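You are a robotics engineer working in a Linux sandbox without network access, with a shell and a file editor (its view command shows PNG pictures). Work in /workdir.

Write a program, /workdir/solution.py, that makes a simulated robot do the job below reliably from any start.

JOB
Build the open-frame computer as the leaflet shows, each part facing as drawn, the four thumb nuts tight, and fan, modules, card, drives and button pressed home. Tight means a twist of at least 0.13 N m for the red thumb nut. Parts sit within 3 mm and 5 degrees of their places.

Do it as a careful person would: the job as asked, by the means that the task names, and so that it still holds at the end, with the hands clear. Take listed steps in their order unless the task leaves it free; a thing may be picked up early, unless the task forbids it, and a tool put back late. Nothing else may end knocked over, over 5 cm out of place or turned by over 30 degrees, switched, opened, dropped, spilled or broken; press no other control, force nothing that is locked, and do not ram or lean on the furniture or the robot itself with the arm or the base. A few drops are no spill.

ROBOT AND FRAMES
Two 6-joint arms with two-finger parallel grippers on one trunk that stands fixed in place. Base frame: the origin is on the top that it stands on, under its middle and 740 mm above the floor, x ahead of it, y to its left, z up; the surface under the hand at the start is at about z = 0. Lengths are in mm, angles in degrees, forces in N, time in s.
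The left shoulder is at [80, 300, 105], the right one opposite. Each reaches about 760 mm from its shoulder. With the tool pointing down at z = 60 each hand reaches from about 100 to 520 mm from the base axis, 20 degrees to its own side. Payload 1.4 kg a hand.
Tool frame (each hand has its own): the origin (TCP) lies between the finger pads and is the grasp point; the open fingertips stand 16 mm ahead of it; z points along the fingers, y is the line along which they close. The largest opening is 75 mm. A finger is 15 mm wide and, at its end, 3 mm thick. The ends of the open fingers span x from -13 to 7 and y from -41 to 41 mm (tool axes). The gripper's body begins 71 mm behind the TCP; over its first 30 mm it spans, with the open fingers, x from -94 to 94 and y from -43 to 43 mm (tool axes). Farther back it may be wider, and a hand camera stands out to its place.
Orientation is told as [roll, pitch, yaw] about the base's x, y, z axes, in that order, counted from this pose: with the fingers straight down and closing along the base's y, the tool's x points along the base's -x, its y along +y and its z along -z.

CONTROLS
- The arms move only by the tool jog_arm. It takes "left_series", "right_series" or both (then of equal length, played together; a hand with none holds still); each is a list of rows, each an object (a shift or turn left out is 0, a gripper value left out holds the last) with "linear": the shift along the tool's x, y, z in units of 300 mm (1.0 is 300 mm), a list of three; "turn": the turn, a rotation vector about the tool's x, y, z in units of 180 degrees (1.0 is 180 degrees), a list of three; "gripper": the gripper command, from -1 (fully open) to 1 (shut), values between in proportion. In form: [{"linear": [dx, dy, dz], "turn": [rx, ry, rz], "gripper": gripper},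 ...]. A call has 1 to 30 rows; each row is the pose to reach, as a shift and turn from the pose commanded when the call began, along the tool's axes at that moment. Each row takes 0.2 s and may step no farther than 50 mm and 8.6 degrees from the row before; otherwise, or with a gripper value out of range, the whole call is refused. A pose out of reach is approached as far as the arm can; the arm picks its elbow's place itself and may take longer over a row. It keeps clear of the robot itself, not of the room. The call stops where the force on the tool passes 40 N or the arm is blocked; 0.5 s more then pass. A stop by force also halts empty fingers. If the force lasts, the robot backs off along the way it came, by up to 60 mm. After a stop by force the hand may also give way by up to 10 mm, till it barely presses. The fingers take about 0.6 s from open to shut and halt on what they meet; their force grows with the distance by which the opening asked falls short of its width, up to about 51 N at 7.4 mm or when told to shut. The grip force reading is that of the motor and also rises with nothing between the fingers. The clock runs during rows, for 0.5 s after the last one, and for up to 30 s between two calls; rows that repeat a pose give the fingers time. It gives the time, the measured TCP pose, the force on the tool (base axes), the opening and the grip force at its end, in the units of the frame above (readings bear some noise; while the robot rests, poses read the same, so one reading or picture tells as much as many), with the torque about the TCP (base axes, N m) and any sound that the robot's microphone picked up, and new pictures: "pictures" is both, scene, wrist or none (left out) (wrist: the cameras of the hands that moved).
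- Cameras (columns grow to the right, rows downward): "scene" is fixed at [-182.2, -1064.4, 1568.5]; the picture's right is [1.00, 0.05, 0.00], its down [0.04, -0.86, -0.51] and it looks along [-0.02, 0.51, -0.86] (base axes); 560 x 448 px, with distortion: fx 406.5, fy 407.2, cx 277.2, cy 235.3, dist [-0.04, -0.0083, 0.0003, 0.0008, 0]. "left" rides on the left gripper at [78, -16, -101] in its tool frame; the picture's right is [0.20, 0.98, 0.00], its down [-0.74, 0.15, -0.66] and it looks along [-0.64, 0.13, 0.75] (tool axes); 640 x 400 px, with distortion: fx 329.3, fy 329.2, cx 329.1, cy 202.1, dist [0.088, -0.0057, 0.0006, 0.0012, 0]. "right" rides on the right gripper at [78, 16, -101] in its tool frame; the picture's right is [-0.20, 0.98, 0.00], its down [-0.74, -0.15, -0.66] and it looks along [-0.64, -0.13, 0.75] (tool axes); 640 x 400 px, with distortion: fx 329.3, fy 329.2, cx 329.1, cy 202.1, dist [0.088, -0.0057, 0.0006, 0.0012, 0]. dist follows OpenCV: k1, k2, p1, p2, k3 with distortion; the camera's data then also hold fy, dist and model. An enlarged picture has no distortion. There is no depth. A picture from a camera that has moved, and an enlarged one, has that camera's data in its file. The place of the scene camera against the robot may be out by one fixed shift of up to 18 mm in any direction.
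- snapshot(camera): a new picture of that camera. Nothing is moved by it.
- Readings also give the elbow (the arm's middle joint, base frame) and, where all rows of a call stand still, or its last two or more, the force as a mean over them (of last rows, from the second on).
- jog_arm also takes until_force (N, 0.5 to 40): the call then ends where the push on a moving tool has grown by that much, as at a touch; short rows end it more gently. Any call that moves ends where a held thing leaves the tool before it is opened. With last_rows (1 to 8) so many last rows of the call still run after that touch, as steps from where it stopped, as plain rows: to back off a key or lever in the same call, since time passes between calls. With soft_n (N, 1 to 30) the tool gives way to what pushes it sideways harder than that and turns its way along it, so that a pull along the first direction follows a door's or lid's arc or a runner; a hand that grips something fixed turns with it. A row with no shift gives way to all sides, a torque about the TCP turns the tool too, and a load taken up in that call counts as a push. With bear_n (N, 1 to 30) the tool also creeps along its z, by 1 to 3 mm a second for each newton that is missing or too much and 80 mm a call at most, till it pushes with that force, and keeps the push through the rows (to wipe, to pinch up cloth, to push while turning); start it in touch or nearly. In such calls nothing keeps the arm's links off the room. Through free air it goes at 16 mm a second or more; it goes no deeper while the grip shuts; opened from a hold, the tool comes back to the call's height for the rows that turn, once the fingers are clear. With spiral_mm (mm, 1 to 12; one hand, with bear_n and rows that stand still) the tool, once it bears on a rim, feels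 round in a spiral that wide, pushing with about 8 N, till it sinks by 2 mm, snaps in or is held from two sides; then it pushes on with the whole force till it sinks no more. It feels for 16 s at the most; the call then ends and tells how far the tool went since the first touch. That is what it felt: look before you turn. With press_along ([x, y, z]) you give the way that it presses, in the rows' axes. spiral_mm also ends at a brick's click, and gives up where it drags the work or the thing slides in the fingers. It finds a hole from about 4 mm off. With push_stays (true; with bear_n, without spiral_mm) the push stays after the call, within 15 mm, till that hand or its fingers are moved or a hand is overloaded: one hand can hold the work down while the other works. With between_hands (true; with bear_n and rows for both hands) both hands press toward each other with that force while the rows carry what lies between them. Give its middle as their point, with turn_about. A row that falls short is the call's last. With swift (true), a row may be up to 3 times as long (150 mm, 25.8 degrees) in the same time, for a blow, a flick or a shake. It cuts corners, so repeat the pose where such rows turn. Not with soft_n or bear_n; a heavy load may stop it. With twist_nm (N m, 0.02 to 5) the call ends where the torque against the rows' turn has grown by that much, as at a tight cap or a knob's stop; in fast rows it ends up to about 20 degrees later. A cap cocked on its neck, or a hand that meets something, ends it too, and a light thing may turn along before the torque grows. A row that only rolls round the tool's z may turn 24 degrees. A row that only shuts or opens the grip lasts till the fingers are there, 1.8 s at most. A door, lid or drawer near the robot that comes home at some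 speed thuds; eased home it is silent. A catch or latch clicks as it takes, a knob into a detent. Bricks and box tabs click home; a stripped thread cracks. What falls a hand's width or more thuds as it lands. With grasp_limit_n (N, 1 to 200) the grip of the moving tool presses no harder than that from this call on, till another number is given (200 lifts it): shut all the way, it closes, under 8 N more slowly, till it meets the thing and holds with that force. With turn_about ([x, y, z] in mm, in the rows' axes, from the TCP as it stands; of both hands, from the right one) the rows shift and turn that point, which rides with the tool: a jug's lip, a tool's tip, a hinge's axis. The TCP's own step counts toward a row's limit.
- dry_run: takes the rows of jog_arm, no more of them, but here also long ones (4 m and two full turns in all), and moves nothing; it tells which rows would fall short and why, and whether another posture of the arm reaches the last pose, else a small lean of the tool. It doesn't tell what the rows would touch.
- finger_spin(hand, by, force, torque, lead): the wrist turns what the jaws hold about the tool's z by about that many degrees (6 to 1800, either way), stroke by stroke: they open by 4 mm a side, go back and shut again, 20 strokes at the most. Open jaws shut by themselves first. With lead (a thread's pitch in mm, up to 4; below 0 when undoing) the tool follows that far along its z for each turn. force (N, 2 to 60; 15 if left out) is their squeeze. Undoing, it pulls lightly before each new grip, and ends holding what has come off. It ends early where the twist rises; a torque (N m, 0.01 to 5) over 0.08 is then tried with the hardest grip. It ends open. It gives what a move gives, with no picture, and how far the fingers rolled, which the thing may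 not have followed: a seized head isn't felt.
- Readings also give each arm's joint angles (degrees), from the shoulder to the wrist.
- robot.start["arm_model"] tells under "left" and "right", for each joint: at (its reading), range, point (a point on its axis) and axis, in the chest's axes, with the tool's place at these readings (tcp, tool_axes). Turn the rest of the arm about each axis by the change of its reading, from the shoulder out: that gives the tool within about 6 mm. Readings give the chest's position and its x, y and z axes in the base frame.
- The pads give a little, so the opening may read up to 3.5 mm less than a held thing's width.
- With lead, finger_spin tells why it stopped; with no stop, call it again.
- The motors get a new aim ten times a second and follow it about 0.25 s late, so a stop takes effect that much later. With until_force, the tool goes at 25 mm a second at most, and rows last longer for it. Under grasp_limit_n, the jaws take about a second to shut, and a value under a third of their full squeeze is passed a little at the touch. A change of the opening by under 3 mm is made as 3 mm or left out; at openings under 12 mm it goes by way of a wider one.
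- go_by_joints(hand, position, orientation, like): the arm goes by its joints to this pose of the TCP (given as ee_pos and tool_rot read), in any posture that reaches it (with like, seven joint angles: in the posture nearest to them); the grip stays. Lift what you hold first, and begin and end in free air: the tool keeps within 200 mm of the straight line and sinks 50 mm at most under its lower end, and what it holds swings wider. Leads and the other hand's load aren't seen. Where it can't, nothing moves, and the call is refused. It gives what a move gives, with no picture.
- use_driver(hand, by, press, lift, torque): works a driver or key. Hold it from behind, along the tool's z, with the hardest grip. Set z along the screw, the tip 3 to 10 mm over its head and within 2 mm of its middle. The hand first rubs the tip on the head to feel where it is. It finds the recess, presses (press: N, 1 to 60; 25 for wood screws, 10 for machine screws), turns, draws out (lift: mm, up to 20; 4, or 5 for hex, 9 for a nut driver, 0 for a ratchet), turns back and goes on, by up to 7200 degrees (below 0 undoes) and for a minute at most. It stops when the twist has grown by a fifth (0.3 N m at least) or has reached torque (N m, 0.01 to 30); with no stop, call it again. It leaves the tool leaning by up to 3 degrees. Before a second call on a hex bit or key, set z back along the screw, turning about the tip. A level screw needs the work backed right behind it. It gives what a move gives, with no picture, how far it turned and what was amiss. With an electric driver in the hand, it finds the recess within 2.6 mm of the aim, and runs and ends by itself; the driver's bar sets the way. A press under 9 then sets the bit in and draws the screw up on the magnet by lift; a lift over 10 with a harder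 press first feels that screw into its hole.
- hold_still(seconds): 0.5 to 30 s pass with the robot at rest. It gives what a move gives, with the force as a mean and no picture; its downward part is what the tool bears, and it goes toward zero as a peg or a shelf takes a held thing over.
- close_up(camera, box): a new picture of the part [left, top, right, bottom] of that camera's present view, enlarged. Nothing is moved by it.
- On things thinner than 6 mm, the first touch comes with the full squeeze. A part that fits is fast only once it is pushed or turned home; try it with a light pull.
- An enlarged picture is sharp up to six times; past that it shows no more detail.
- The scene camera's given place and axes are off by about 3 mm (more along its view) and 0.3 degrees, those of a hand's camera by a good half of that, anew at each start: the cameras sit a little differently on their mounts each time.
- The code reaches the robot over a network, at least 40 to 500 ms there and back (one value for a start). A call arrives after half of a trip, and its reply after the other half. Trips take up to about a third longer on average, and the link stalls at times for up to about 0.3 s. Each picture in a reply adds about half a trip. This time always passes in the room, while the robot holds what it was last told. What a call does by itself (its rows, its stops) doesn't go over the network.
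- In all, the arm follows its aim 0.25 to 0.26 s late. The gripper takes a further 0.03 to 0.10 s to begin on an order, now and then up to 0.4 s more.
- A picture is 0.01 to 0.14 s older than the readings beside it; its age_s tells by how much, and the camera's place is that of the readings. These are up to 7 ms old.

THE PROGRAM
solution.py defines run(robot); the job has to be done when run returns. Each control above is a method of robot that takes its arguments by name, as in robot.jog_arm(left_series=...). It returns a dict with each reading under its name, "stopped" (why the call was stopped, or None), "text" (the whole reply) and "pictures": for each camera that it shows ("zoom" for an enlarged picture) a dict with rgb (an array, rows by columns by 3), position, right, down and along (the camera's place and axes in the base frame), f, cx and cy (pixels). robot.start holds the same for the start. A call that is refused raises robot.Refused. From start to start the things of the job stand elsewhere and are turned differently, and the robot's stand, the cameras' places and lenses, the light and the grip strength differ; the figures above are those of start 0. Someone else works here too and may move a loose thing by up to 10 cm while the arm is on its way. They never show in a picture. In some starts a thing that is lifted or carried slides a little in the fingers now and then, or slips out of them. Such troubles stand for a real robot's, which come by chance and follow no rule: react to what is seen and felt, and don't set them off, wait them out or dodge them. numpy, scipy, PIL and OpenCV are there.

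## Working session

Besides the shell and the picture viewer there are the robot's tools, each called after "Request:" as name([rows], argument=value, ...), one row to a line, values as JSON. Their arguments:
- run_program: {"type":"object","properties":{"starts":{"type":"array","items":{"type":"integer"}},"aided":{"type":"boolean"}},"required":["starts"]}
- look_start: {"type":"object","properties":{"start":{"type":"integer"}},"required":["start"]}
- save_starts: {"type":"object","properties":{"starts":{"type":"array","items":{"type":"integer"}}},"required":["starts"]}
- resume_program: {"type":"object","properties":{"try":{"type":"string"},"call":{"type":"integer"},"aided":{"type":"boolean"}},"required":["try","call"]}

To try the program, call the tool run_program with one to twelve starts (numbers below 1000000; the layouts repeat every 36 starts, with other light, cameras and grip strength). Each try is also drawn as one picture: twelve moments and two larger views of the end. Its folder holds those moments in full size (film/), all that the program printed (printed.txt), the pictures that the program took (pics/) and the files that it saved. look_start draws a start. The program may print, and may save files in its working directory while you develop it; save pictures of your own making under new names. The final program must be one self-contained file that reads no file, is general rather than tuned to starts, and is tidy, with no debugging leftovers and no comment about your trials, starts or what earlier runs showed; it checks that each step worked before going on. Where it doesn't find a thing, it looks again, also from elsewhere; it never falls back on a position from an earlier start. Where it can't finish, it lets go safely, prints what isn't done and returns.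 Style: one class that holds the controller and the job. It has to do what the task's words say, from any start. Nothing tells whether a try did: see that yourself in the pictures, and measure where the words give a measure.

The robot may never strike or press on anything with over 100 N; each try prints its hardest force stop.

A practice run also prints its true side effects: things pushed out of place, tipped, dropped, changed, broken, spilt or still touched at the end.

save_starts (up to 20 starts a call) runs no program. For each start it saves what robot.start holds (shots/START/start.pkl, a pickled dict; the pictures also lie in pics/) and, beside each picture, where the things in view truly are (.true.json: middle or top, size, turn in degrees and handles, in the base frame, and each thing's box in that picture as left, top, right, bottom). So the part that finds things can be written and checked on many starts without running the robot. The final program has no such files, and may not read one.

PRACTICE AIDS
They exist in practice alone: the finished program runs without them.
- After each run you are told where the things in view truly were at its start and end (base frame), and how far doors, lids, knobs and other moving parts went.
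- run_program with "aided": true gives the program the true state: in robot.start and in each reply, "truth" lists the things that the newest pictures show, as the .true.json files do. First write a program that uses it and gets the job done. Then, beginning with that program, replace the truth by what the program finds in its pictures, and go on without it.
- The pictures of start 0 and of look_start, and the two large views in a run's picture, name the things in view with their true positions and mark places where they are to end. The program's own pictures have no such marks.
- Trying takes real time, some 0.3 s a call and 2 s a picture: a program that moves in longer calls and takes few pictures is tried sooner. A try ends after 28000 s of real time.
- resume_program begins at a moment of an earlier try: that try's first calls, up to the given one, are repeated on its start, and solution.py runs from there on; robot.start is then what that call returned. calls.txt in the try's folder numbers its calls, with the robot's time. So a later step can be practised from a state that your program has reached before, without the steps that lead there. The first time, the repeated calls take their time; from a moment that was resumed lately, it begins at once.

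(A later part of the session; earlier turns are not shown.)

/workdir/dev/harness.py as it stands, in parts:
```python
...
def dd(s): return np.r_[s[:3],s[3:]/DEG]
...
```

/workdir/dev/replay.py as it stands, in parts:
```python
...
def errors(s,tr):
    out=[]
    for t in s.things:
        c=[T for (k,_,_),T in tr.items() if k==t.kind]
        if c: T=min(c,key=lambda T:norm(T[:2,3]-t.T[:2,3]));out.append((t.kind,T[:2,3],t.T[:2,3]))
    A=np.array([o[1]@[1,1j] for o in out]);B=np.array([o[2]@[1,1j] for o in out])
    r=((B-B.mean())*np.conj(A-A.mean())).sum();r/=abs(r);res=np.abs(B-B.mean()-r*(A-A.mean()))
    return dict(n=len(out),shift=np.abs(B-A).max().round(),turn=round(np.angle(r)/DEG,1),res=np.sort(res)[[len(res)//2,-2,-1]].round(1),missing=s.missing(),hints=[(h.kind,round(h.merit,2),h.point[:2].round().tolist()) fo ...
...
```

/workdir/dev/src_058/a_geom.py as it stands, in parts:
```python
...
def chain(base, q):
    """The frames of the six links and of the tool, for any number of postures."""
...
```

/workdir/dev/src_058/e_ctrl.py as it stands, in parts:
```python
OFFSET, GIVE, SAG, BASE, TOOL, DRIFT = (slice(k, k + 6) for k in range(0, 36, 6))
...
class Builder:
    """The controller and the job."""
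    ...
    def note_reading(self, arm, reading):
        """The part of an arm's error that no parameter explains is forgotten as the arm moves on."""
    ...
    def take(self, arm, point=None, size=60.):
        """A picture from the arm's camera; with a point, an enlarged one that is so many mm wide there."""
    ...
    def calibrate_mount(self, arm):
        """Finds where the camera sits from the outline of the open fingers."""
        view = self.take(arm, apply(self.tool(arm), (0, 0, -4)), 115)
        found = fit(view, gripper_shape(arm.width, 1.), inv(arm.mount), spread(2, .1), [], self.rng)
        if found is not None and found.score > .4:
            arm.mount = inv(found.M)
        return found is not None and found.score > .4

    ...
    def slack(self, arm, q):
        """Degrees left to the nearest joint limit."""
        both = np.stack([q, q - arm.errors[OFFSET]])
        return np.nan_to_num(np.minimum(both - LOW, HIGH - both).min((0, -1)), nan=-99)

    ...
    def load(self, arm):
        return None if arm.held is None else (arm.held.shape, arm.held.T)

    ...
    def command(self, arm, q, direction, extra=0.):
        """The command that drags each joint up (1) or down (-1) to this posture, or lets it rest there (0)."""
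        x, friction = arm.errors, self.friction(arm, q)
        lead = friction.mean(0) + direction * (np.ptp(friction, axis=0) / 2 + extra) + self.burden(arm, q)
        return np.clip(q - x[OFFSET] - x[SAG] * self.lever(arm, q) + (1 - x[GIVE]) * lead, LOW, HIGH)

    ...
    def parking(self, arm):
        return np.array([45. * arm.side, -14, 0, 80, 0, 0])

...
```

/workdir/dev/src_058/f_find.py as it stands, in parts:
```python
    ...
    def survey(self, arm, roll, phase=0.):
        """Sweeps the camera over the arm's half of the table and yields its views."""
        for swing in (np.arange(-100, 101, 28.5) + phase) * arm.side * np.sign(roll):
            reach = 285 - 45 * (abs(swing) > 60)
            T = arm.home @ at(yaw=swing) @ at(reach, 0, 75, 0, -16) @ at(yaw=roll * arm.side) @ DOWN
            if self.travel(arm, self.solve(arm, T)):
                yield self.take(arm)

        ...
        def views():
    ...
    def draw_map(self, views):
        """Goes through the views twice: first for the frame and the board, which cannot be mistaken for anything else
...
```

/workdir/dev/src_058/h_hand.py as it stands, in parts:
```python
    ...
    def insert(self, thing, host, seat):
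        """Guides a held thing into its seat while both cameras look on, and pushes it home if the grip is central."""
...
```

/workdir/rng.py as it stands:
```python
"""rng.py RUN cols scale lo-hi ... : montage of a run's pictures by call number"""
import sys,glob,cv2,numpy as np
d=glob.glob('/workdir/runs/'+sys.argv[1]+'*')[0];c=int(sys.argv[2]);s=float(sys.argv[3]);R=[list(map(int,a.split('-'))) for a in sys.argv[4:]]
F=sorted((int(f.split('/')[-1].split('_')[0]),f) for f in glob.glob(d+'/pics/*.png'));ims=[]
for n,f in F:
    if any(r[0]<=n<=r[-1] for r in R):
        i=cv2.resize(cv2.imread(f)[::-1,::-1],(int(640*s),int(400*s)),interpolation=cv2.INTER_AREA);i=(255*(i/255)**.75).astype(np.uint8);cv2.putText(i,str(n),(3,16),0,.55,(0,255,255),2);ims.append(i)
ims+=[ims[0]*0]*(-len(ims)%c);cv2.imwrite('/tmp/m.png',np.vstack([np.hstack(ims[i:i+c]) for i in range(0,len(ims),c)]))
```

View /tmp/a.png

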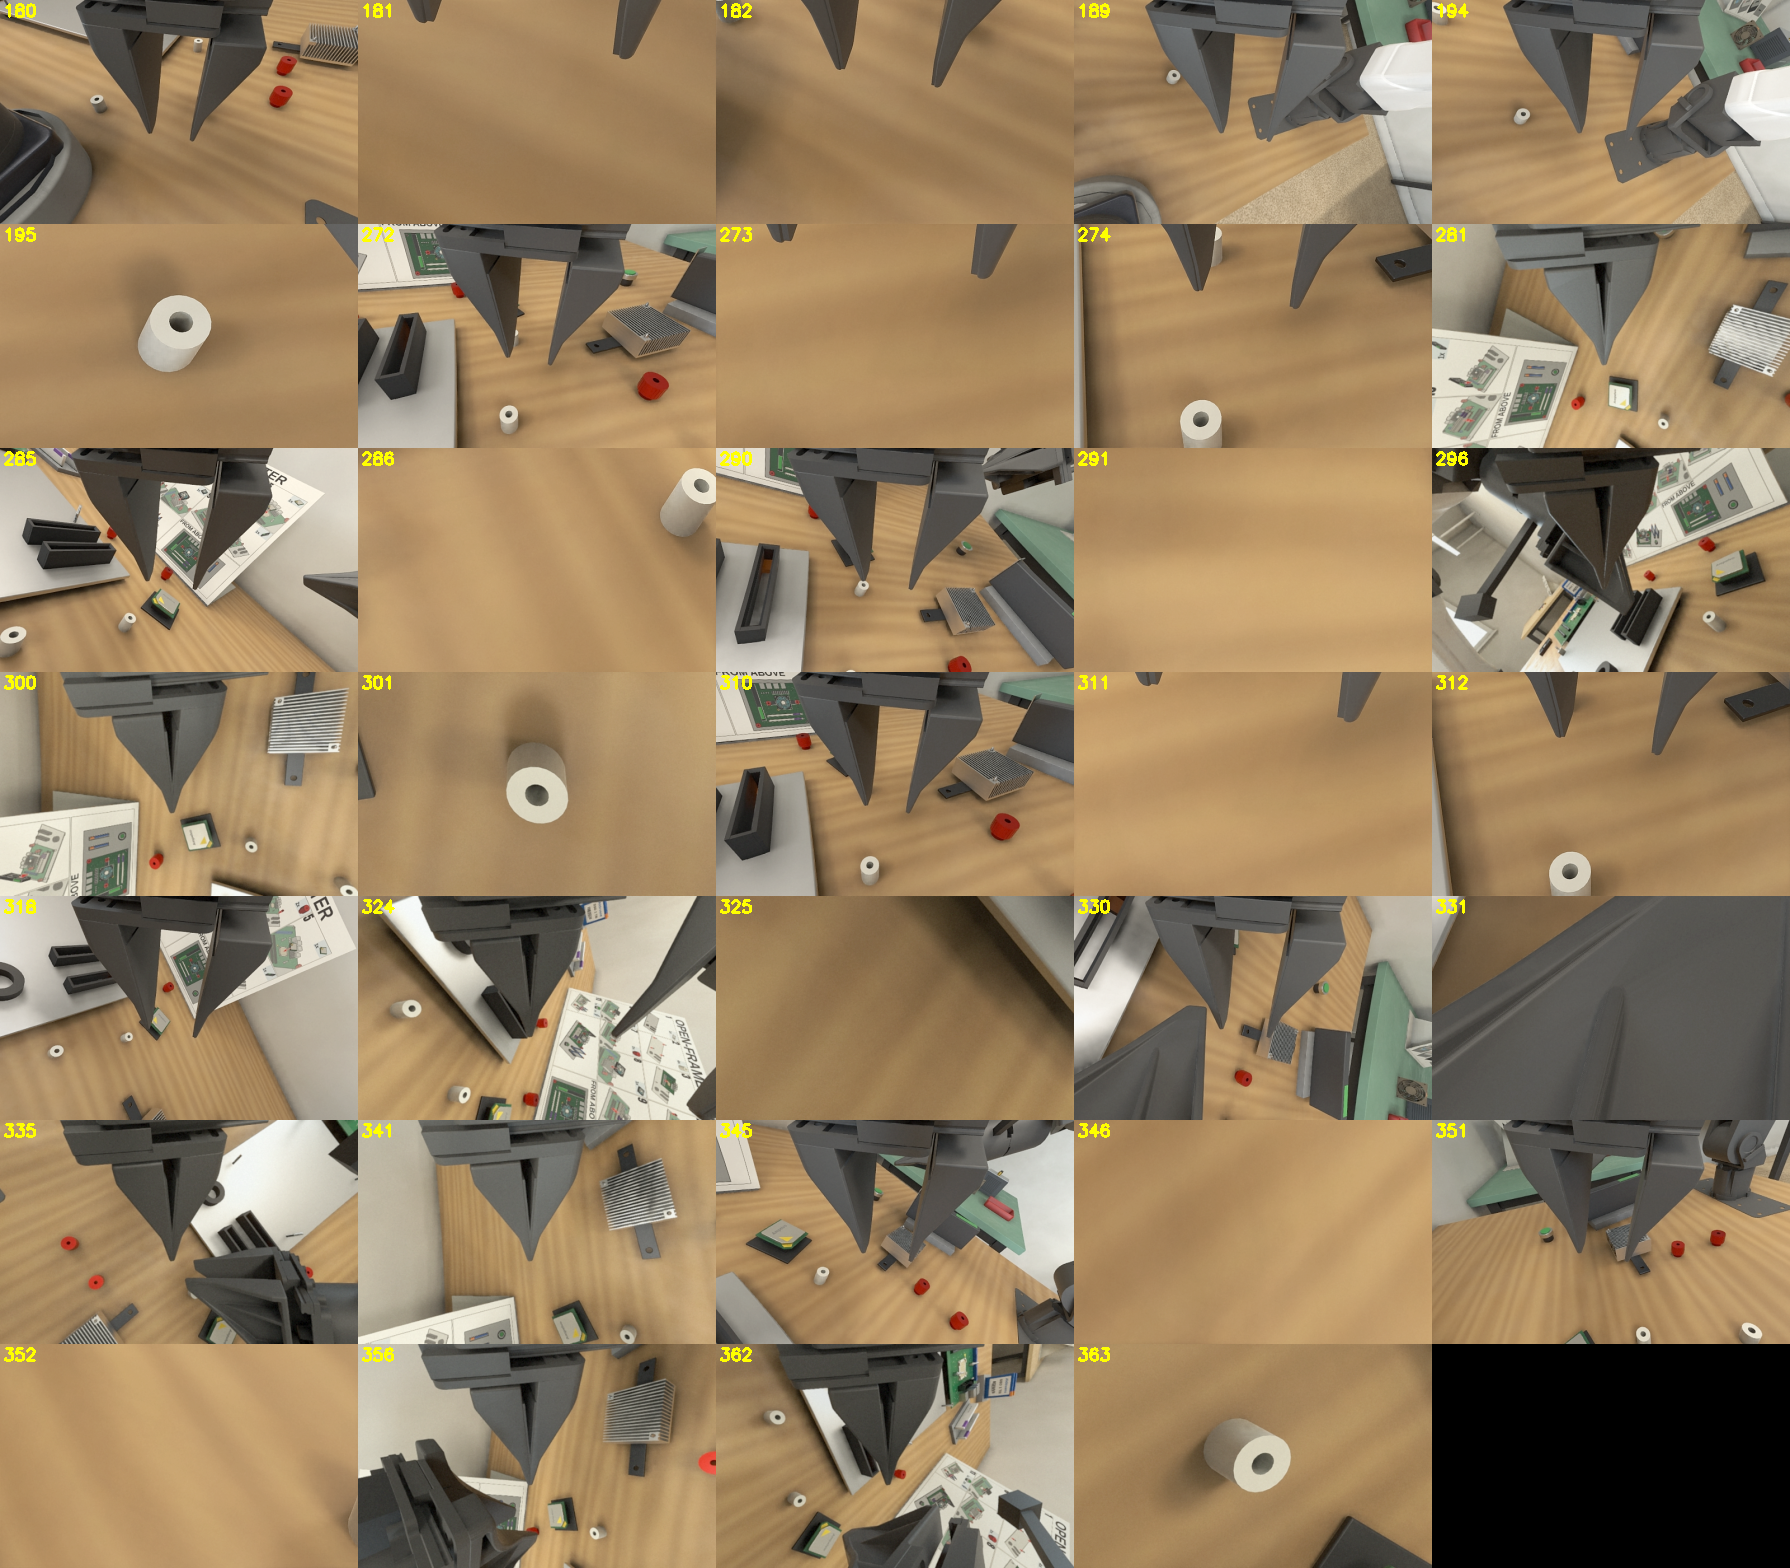

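View /tmp/b.png

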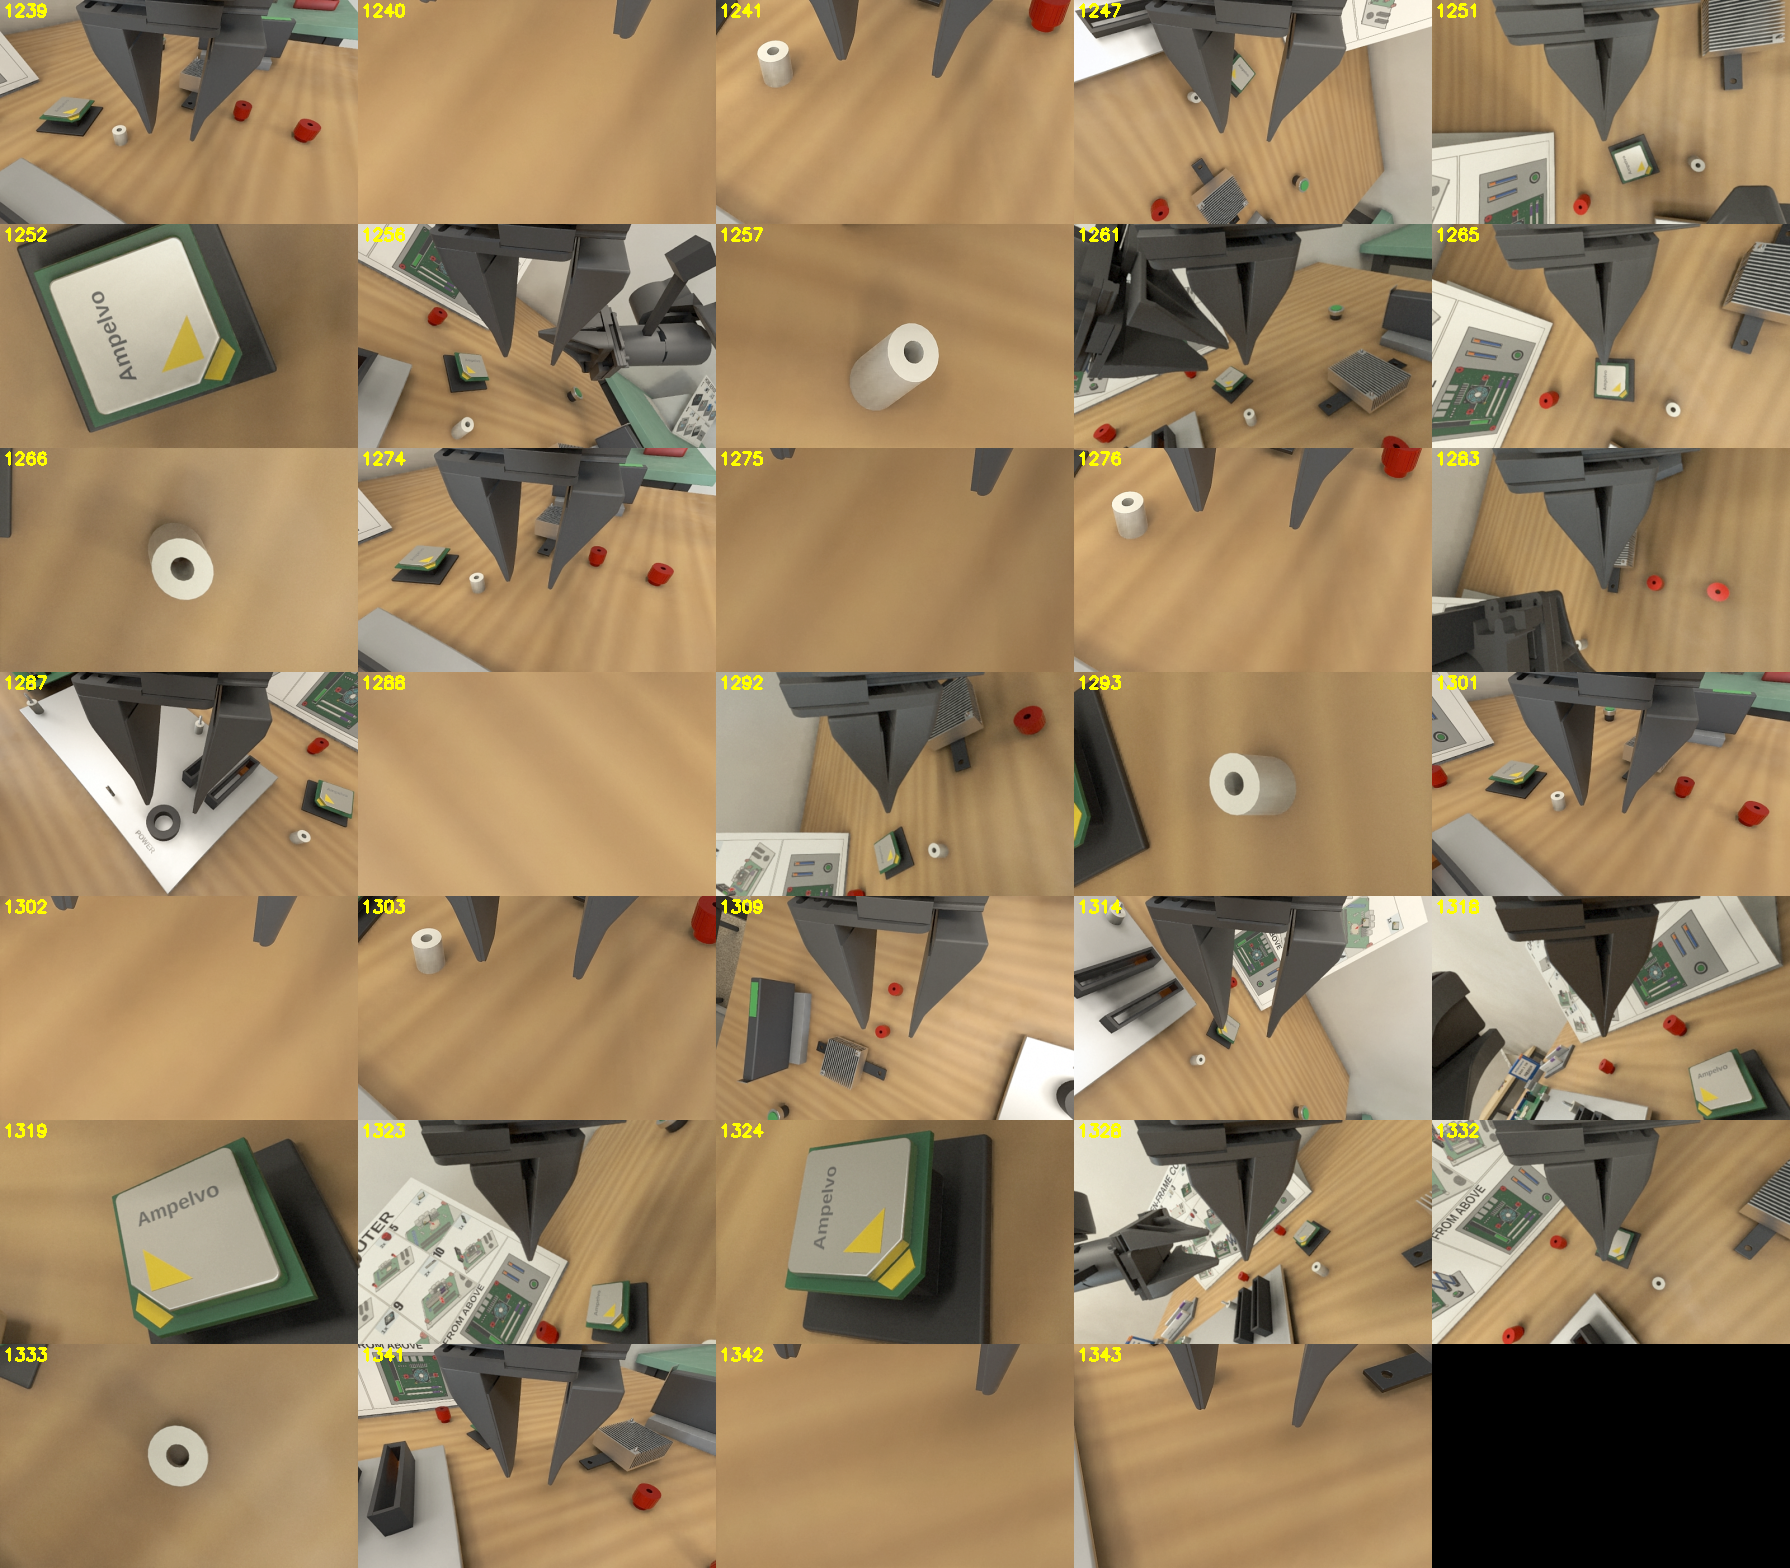

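```bash
cd /workdir; cat dev/replay.py dev/off.py; cat runs/059_start168/pics/022_left.json | head -c 700; echo; ls runs/059_start169/pics | grep png | sort -n | tail -150 | awk '{printf "%s ", $1}' | sed 's/.png//g'; python rng.py 059_start168 6 .48 22-173; cp /tmp/m.png /tmp/a.png
```

```text
import sys;sys.path.insert(0,'/workdir/dev')
from off import *
def survey_ck(run):
    dr=glob.glob(f'/workdir/runs/{run}*')[0];n=min(int(f.split('_')[-1][:-4]) for f in glob.glob(dr+'/ck_*.pkl'));return dr,n
def replay(run,talk=False,seed=0,cls=None):
    dr,n=survey_ck(run);s=offline(run,n);D=pickle.load(open(dr+'/log.pkl','rb'));s.note=lambda *a:None
    s.__class__=Builder if cls is None else cls
    s.things=[];s.hints=[];s.cov=np.zeros((0,0));s.rng=np.random.default_rng(seed);s.paper*=0
    for a in s.arms:
        a.errors[:]=0;a.errors[GIVE]=[-.38,-.07,-.06,-.13,-.15,-.16];a.states=s.add_states(core.ARM_COV);a.drift=slice(a.states.stop-6,a.states.stop);a.woods=[];a.read=a.cmd=s.parking(a);a.width=0
    tr={};views=[]
    for i,r in enumerate(D['views']):
        if r['call']>min(n,146): break
        for t in r['truth'] or []:
            if t['name'] in NAMES: k,T=tpose(t);tr[(k,round(T[0,3]),round(T[1,3]))]=T
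        if r['f']>400: continue
        v=load_view(dict(r,dir=dr));v.arm=s.arms[r['arm']=='right'];v.read=r['read'];v.cmd=r['cmd'];v.grippers=[gripper_shape(0)]*2;v.up=r['up'];v.no=i;views.append(v)
    def discover(v,*a):
        o=s.partner(v.arm);s.note_reading(o,chain(o.home,s.parking(o))[6]);o.cmd=o.read;Builder.discover(s,v,*a)
        if talk: print(v.no,v.arm.name[0],'off',v.arm.errors[OFFSET].round(1),'base',dd(v.arm.errors[BASE]).round(1),[t.kind[:4] for t in getattr(v,'matched',[])])
    s.discover=discover;s.draw_map(views)
    return s,tr
def errors(s,tr):
    out=[]
    for t in s.things:
        c=[T for (k,_,_),T in tr.items() if k==t.kind]
        if c: T=min(c,key=lambda T:norm(T[:2,3]-t.T[:2,3]));out.append((t.kind,T[:2,3],t.T[:2,3]))
    A=np.array([o[1]@[1,1j] for o in out]);B=np.array([o[2]@[1,1j] for o in out])
    r=((B-B.mean())*np.conj(A-A.mean())).sum();r/=abs(r);res=np.abs(B-B.mean()-r*(A-A.mean()))
    return dict(n=len(out),shift=np.abs(B-A).max().round(),turn=round(np.angle(r)/DEG,1),res=np.sort(res)[[len(res)//2,-2,-1]].round(1),missing=s.missing(),hints=[(h.kind,round(h.merit,2),h.point[:2].round().tolist()) for h in sorted(s.hints,key=lambda h:-h.merit) if h.kind in s.missing()][:6])
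if __name__=='__main__':
    for run in sys.argv[1:]:
        t=time.time();s,tr=replay(run,len(sys.argv)==2);print(run,{k:(v.tolist() if hasattr(v,'tolist') else v) for k,v in errors(s,tr).items()},round(time.time()-t),flush=True)
    import resource;print('peak MB',resource.getrusage(resource.RUSAGE_SELF).ru_maxrss//1024)
import sys;sys.path.insert(0,'/workdir/dev')
from harness import *
import glob
def offline(run,n):
    s=Dev.__new__(Dev);d=pickle.load(open(glob.glob(f'/workdir/runs/{run}*')[0]+f'/ck_{n}.pkl','rb'));s.__dict__.update(d)
    for t in s.things: t.shape=SHAPES[t.kind]
    s.say=print;s.tm={};s.holds=[];return s
def gd(kind,k): return ypr(PARTS[kind].grips[k]@at(z=PAD)@DOWN).round().astype(int).tolist()
{"position": [-47.1, 474.0, 272.1], "right": [-0.441, 0.8572, 0.2659], "down": [0.7092, 0.1513, 0.6886], "along": [0.5501, 0.4923, -0.6746], "f": 329.3, "cx": 329.1, "cy": 202.1, "fy": 329.2, "dist": [0.088, -0.0057, 0.0006, 0.0012, 0], "model": "radial", "age_s": 0.04}
1364_zoom 1373_left 1374_zoom 1376_zoom 1378_zoom 1384_zoom 1389_left 1390_zoom 1392_zoom 1398_zoom 1402_zoom 1403_zoom 1413_left 1414_right 1415_zoom 1416_zoom 1418_zoom 1419_zoom 1423_zoom 1424_zoom 1426_zoom 1427_zoom 1429_zoom 1430_zoom 1433_zoom 1434_zoom 1444_left 1445_zoom 1447_zoom 1452_zoom 1458_zoom 1459_zoom 1468_left 1469_right 1470_zoom 1471_zoom 1473_zoom 1474_zoom 1479_zoom 1480_zoom 1485_zoom 1486_zoom 1491_zoom 1492_zoom 1499_zoom 1500_zoom 1502_zoom 1503_zoom 1506_zoom 1507_zoom 1516_right 1517_zoom 1519_zoom 1521_zoom 1525_zoom 1526_zoom 1535_left 1539_right 1540_zoom 1548_left 1549_zoom 1551_zoom 1554_zoom 1571_left 1572_zoom 1574_zoom 1579_zoom 1587_zoom 1607_right 1608_zoom 1610_zoom 1612_zoom 1630_right 1631_zoom 1633_zoom 1636_zoom 1644_zoom 1661_right 1662_zoom 1664_zoom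 1667_zoom 1685_right 1686_zoom 1688_zoom 1690_zoom 1698_zoom 1714_right 1715_zoom 1717_zoom 1720_zoom 1743_left 1744_zoom 1746_zoom 1749_zoom 1757_zoom 1776_right 1777_zoom 1779_zoom 1782_zoom 1790_zoom 1804_right 1805_zoom 1807_zoom 1809_zoom 1817_zoom 1832_right 1833_zoom 1835_zoom 1838_zoom 1847_zoom 1867_left 1868_zoom 1870_zoom 1874_zoom 1882_zoom 1902_right 1903_zoom 1905_zoom 1908_zoom 1916_zoom 1937_left 1938_zoom 1940_zoom 1942_zoom 1950_zoom 1970_right 1971_zoom 1973_zoom 1976_zoom 1984_zoom 1999_right 2000_zoom 2002_zoom 2005_zoom 2013_zoom 2033_left 2034_zoom 2036_zoom 2040_zoom 2049_zoom 2069_right 2070_zoom 2072_zoom 2074_zoom 2082_zoom 2102_left 2103_zoom 2105_zoom 2110_zoom 2118_zoom 
```

View /tmp/a.png

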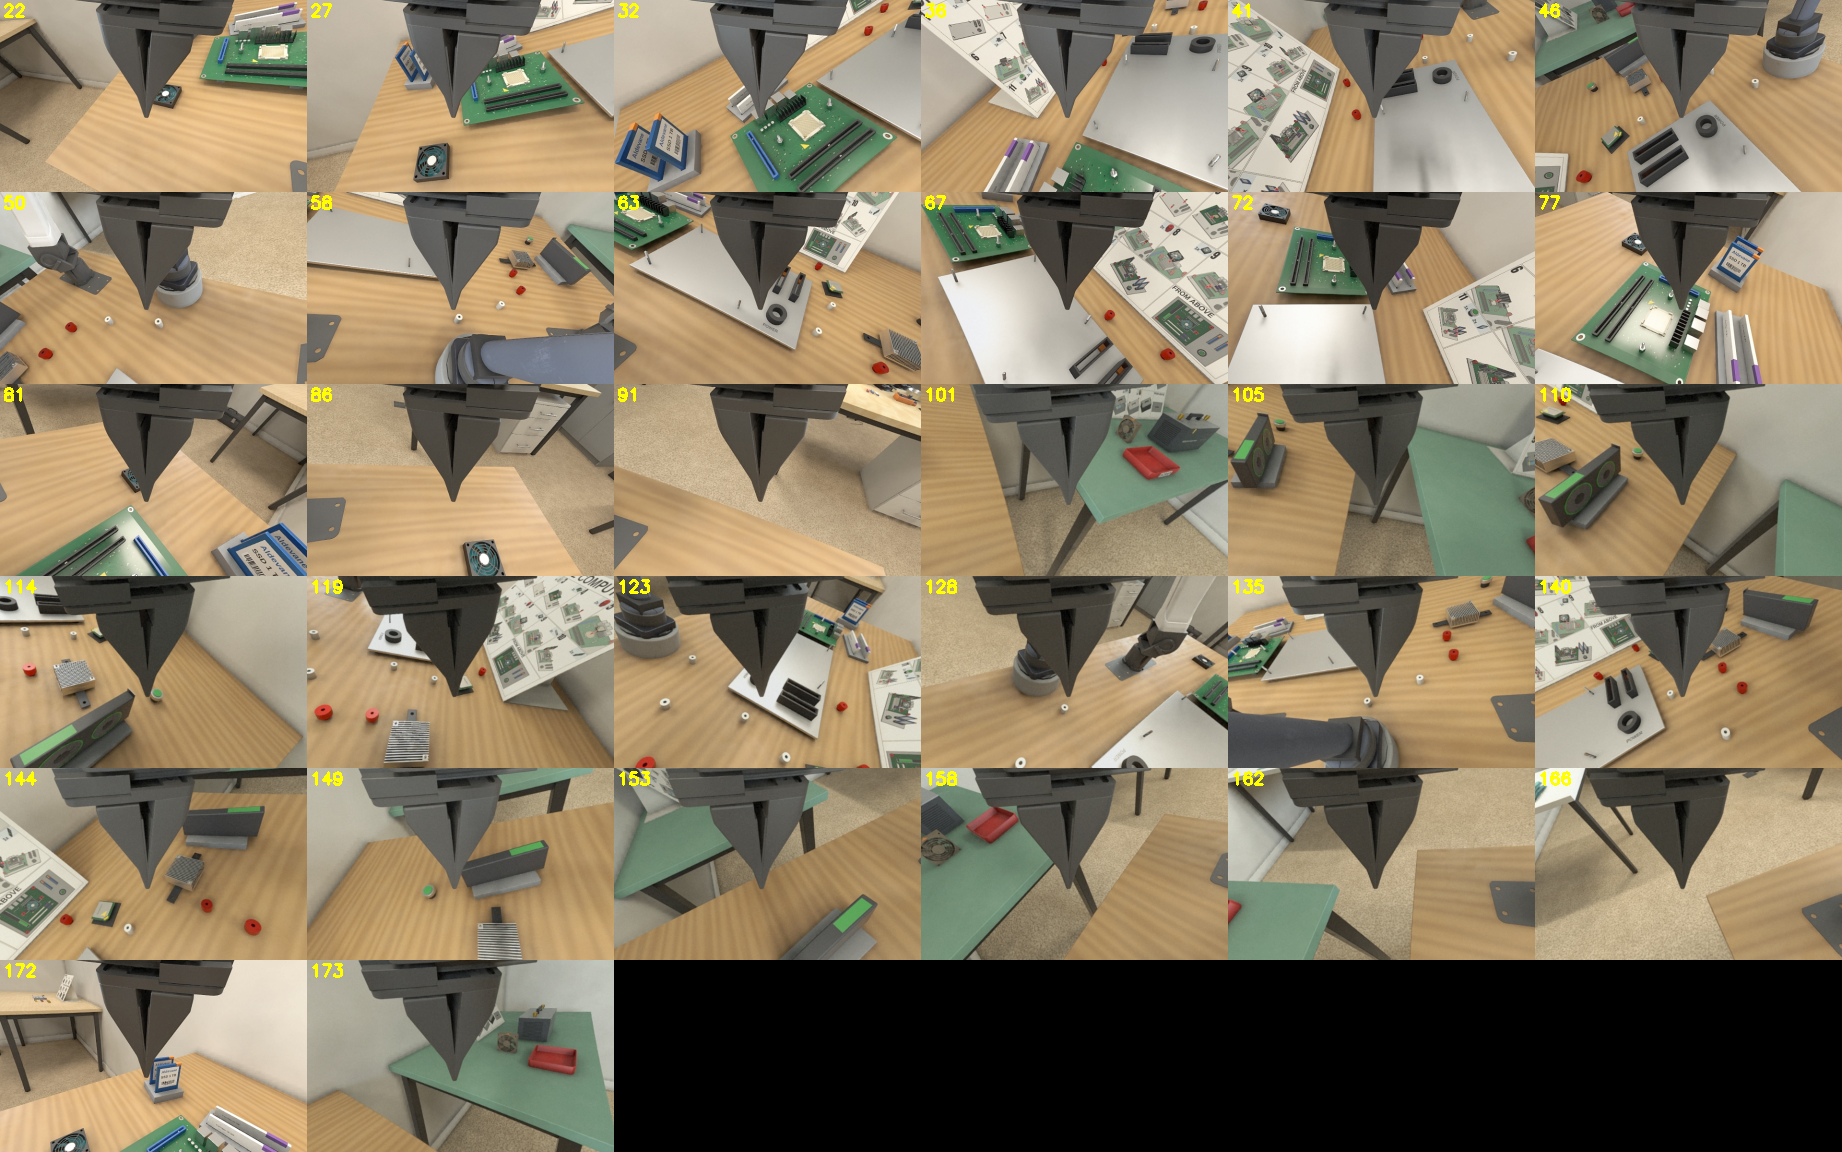

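Request:
save_starts(starts=[168])

```text
shots/168: start.pkl, pics/000_scene.true.json, pics/000_right.true.json, pics/000_left.true.json
```

```bash
cd /workdir; cat > dev/refit.py <<'EOF'
"""refit.py RUN : offline survey from the pictures of a final-file run"""
import sys,warnings;sys.path.insert(0,'/workdir/dev');warnings.simplefilter('ignore')
from off import *
import json
def pic(f):
    j=json.load(open(f[:-3]+'json'));j['rgb']=cv2.imread(f)[...,::-1].copy();return j
class Fake:
    Refused=Exception
    def __init__(s,run,start=168):
        s.start=pickle.load(open(f'/workdir/shots/{start}/start.pkl','rb'))
        s.files=sorted(glob.glob(glob.glob(f'/workdir/runs/{run}*')[0]+'/pics/*.png'),key=lambda f:int(f.split('/')[-1].split('_')[0]))[3:]
    def nxt(s):
        f=s.files.pop(0);s.no=int(f.split('/')[-1].split('_')[0]);return dict(pictures={k:pic(f) for k in('left','right','zoom')})
    def snapshot(s,camera): return s.nxt()
    def close_up(s,camera,box): return s.nxt()
def surveyed(run,talk=True,seed=0):
    r=Fake(run);s=Builder(r);s.rng=np.random.default_rng(seed)
    for a in s.arms: s.calibrate_mount(a);a.width=0;a.read=a.cmd=s.parking(a)
    def travel(arm,goal,*a):
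        arm.cmd=s.command(arm,goal,0);s.note_reading(arm,chain(arm.home,goal)[6]);return s.slack(arm,goal)>-99
    s.travel=travel;views=[]
    for a in s.arms:
        for roll in(-85,85):
            for v in s.survey(a,roll): v.no=r.no;views.append(v)
        travel(a,s.parking(a))
    for a in s.arms: v=s.take(a);v.no=r.no;views.append(v)
    def discover(v,*a):
        Builder.discover(s,v,*a)
        if talk: print(v.no,v.arm.name[0],np.abs(v.cmd-v.read).max().round(1),'off',v.arm.errors[OFFSET].round(1),'base',dd(v.arm.errors[BASE]).round(1),[(t.kind[:4],*t.T[:2,3].round().astype(int).tolist()) for t in getattr(v,'matched',[])])
    s.discover=discover;s.draw_map(views);return s,r
if __name__=='__main__':
    s,r=surveyed(sys.argv[1],True,int(sys.argv[2]))
    for t in s.things: print(t.kind,t.T[:3,3].round(),round(t.merit,2))
EOF
time python dev/refit.py 059_start168 0
```

```text
22 l 0.2 off [0. 0. 0. 0. 0. 0.] base [0. 0. 0. 0. 0. 0.] []
27 l 0.3 off [0. 0. 0. 0. 0. 0.] base [0. 0. 0. 0. 0. 0.] []
32 l 0.5 off [0. 0. 0. 0. 0. 0.] base [0. 0. 0. 0. 0. 0.] []
36 l 0.3 off [0. 0. 0. 0. 0. 0.] base [0. 0. 0. 0. 0. 0.] []
41 l 0.6 off [0. 0. 0. 0. 0. 0.] base [0. 0. 0. 0. 0. 0.] []
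46 l 0.3 off [0. 0. 0. 0. 0. 0.] base [0. 0. 0. 0. 0. 0.] []
50 l 0.2 off [0. 0. 0. 0. 0. 0.] base [0. 0. 0. 0. 0. 0.] []
58 l 146.2 off [0. 0. 0. 0. 0. 0.] base [0. 0. 0. 0. 0. 0.] []
63 l 28.5 off [0. 0. 0. 0. 0. 0.] base [0. 0. 0. 0. 0. 0.] []
67 l 26.3 off [0. 0. 0. 0. 0. 0.] base [0. 0. 0. 0. 0. 0.] []
72 l 28.6 off [0. 0. 0. 0. 0. 0.] base [0. 0. 0. 0. 0. 0.] []
77 l 28.5 off [0. 0. 0. 0. 0. 0.] base [0. 0. 0. 0. 0. 0.] []
81 l 28.6 off [0. 0. 0. 0. 0. 0.] base [0. 0. 0. 0. 0. 0.] []
86 l 30.8 off [0. 0. 0. 0. 0. 0.] base [0. 0. 0. 0. 0. 0.] []
91 l 28.5 off [0. 0. 0. 0. 0. 0.] base [0. 0. 0. 0. 0. 0.] []
101 l nan off [0. 0. 0. 0. 0. 0.] base [0. 0. 0. 0. 0. 0.] []
105 r 28.5 off [0. 0. 0. 0. 0. 0.] base [0. 0. 0. 0. 0. 0.] []
110 r 26.2 off [0. 0. 0. 0. 0. 0.] base [0. 0. 0. 0. 0. 0.] []
114 r 28.3 off [0. 0. 0. 0. 0. 0.] base [0. 0. 0. 0. 0. 0.] []
119 r 28.4 off [0. 0. 0. 0. 0. 0.] base [0. 0. 0. 0. 0. 0.] []
123 r 28.3 off [0. 0. 0. 0. 0. 0.] base [0. 0. 0. 0. 0. 0.] []
128 r 30.7 off [0. 0. 0. 0. 0. 0.] base [0. 0. 0. 0. 0. 0.] []
135 r 145.8 off [0. 0. 0. 0. 0. 0.] base [0. 0. 0. 0. 0. 0.] []
140 r 145.8 off [0. 0. 0. 0. 0. 0.] base [0. 0. 0. 0. 0. 0.] []
144 r 54.8 off [0. 0. 0. 0. 0. 0.] base [0. 0. 0. 0. 0. 0.] []
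149 r 54.7 off [0. 0. 0. 0. 0. 0.] base [0. 0. 0. 0. 0. 0.] []
153 r 57.0 off [0. 0. 0. 0. 0. 0.] base [0. 0. 0. 0. 0. 0.] []
158 r 56.9 off [0. 0. 0. 0. 0. 0.] base [0. 0. 0. 0. 0. 0.] []
162 r 59.3 off [0. 0. 0. 0. 0. 0.] base [0. 0. 0. 0. 0. 0.] []
166 r 59.3 off [0. 0. 0. 0. 0. 0.] base [0. 0. 0. 0. 0. 0.] []
172 r nan off [0. 0. 0. 0. 0. 0.] base [0. 0. 0. 0. 0. 0.] []
173 l nan off [0. 0. 0. 0. 0. 0.] base [0. 0. 0. 0. 0. 0.] []
180 r 121.8 off [0. 0. 0. 0. 0. 0.] base [0. 0. 0. 0. 0. 0.] []
22 l 0.2 off [0. 0. 0. 0. 0. 0.] base [0. 0. 0. 0. 0. 0.] []
27 l 0.3 off [0. 0. 0. 0. 0. 0.] base [0. 0. 0. 0. 0. 0.] []
32 l 0.5 off [0. 0. 0. 0. 0. 0.] base [0. 0. 0. 0. 0. 0.] []
36 l 0.3 off [0. 0. 0. 0. 0. 0.] base [0. 0. 0. 0. 0. 0.] []
41 l 0.6 off [0. 0. 0. 0. 0. 0.] base [0. 0. 0. 0. 0. 0.] []
46 l 0.3 off [0. 0. 0. 0. 0. 0.] base [0. 0. 0. 0. 0. 0.] []
50 l 0.2 off [0. 0. 0. 0. 0. 0.] base [0. 0. 0. 0. 0. 0.] []
58 l 146.2 off [0. 0. 0. 0. 0. 0.] base [0. 0. 0. 0. 0. 0.] []
63 l 28.5 off [0. 0. 0. 0. 0. 0.] base [0. 0. 0. 0. 0. 0.] []
67 l 26.3 off [0. 0. 0. 0. 0. 0.] base [0. 0. 0. 0. 0. 0.] []
72 l 28.6 off [0. 0. 0. 0. 0. 0.] base [0. 0. 0. 0. 0. 0.] []
77 l 28.5 off [0. 0. 0. 0. 0. 0.] base [0. 0. 0. 0. 0. 0.] []
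81 l 28.6 off [0. 0. 0. 0. 0. 0.] base [0. 0. 0. 0. 0. 0.] []
86 l 30.8 off [0. 0. 0. 0. 0. 0.] base [0. 0. 0. 0. 0. 0.] []
91 l 28.5 off [0. 0. 0. 0. 0. 0.] base [0. 0. 0. 0. 0. 0.] []
101 l nan off [0. 0. 0. 0. 0. 0.] base [0. 0. 0. 0. 0. 0.] []
105 r 28.5 off [0. 0. 0. 0. 0. 0.] base [0. 0. 0. 0. 0. 0.] []
110 r 26.2 off [0. 0. 0. 0. 0. 0.] base [0. 0. 0. 0. 0. 0.] []
114 r 28.3 off [0. 0. 0. 0. 0. 0.] base [0. 0. 0. 0. 0. 0.] []
119 r 28.4 off [0. 0. 0. 0. 0. 0.] base [0. 0. 0. 0. 0. 0.] []
123 r 28.3 off [0. 0. 0. 0. 0. 0.] base [0. 0. 0. 0. 0. 0.] []
128 r 30.7 off [0. 0. 0. 0. 0. 0.] base [0. 0. 0. 0. 0. 0.] []
135 r 145.8 off [0. 0. 0. 0. 0. 0.] base [0. 0. 0. 0. 0. 0.] []
140 r 145.8 off [0. 0. 0. 0. 0. 0.] base [0. 0. 0. 0. 0. 0.] []
144 r 54.8 off [0. 0. 0. 0. 0. 0.] base [0. 0. 0. 0. 0. 0.] []
149 r 54.7 off [0. 0. 0. 0. 0. 0.] base [0. 0. 0. 0. 0. 0.] []
153 r 57.0 off [0. 0. 0. 0. 0. 0.] base [0. 0. 0. 0. 0. 0.] []
158 r 56.9 off [0. 0. 0. 0. 0. 0.] base [0. 0. 0. 0. 0. 0.] []
162 r 59.3 off [0. 0. 0. 0. 0. 0.] base [0. 0. 0. 0. 0. 0.] []
166 r 59.3 off [0. 0. 0. 0. 0. 0.] base [0. 0. 0. 0. 0. 0.] []
172 r nan off [0. 0. 0. 0. 0. 0.] base [0. 0. 0. 0. 0. 0.] []
173 l nan off [0. 0. 0. 0. 0. 0.] base [0. 0. 0. 0. 0. 0.] []
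180 r 121.8 off [0. 0. 0. 0. 0. 0.] base [0. 0. 0. 0. 0. 0.] []
leaflet [ 567. -452.    0.] 0.0
real	0m5.927s
user	0m5.146s
sys	0m0.713s
```

```bash
cd /workdir; python rng.py 059_start169 5 .56 1516-1720
```

```text
(no output)
```

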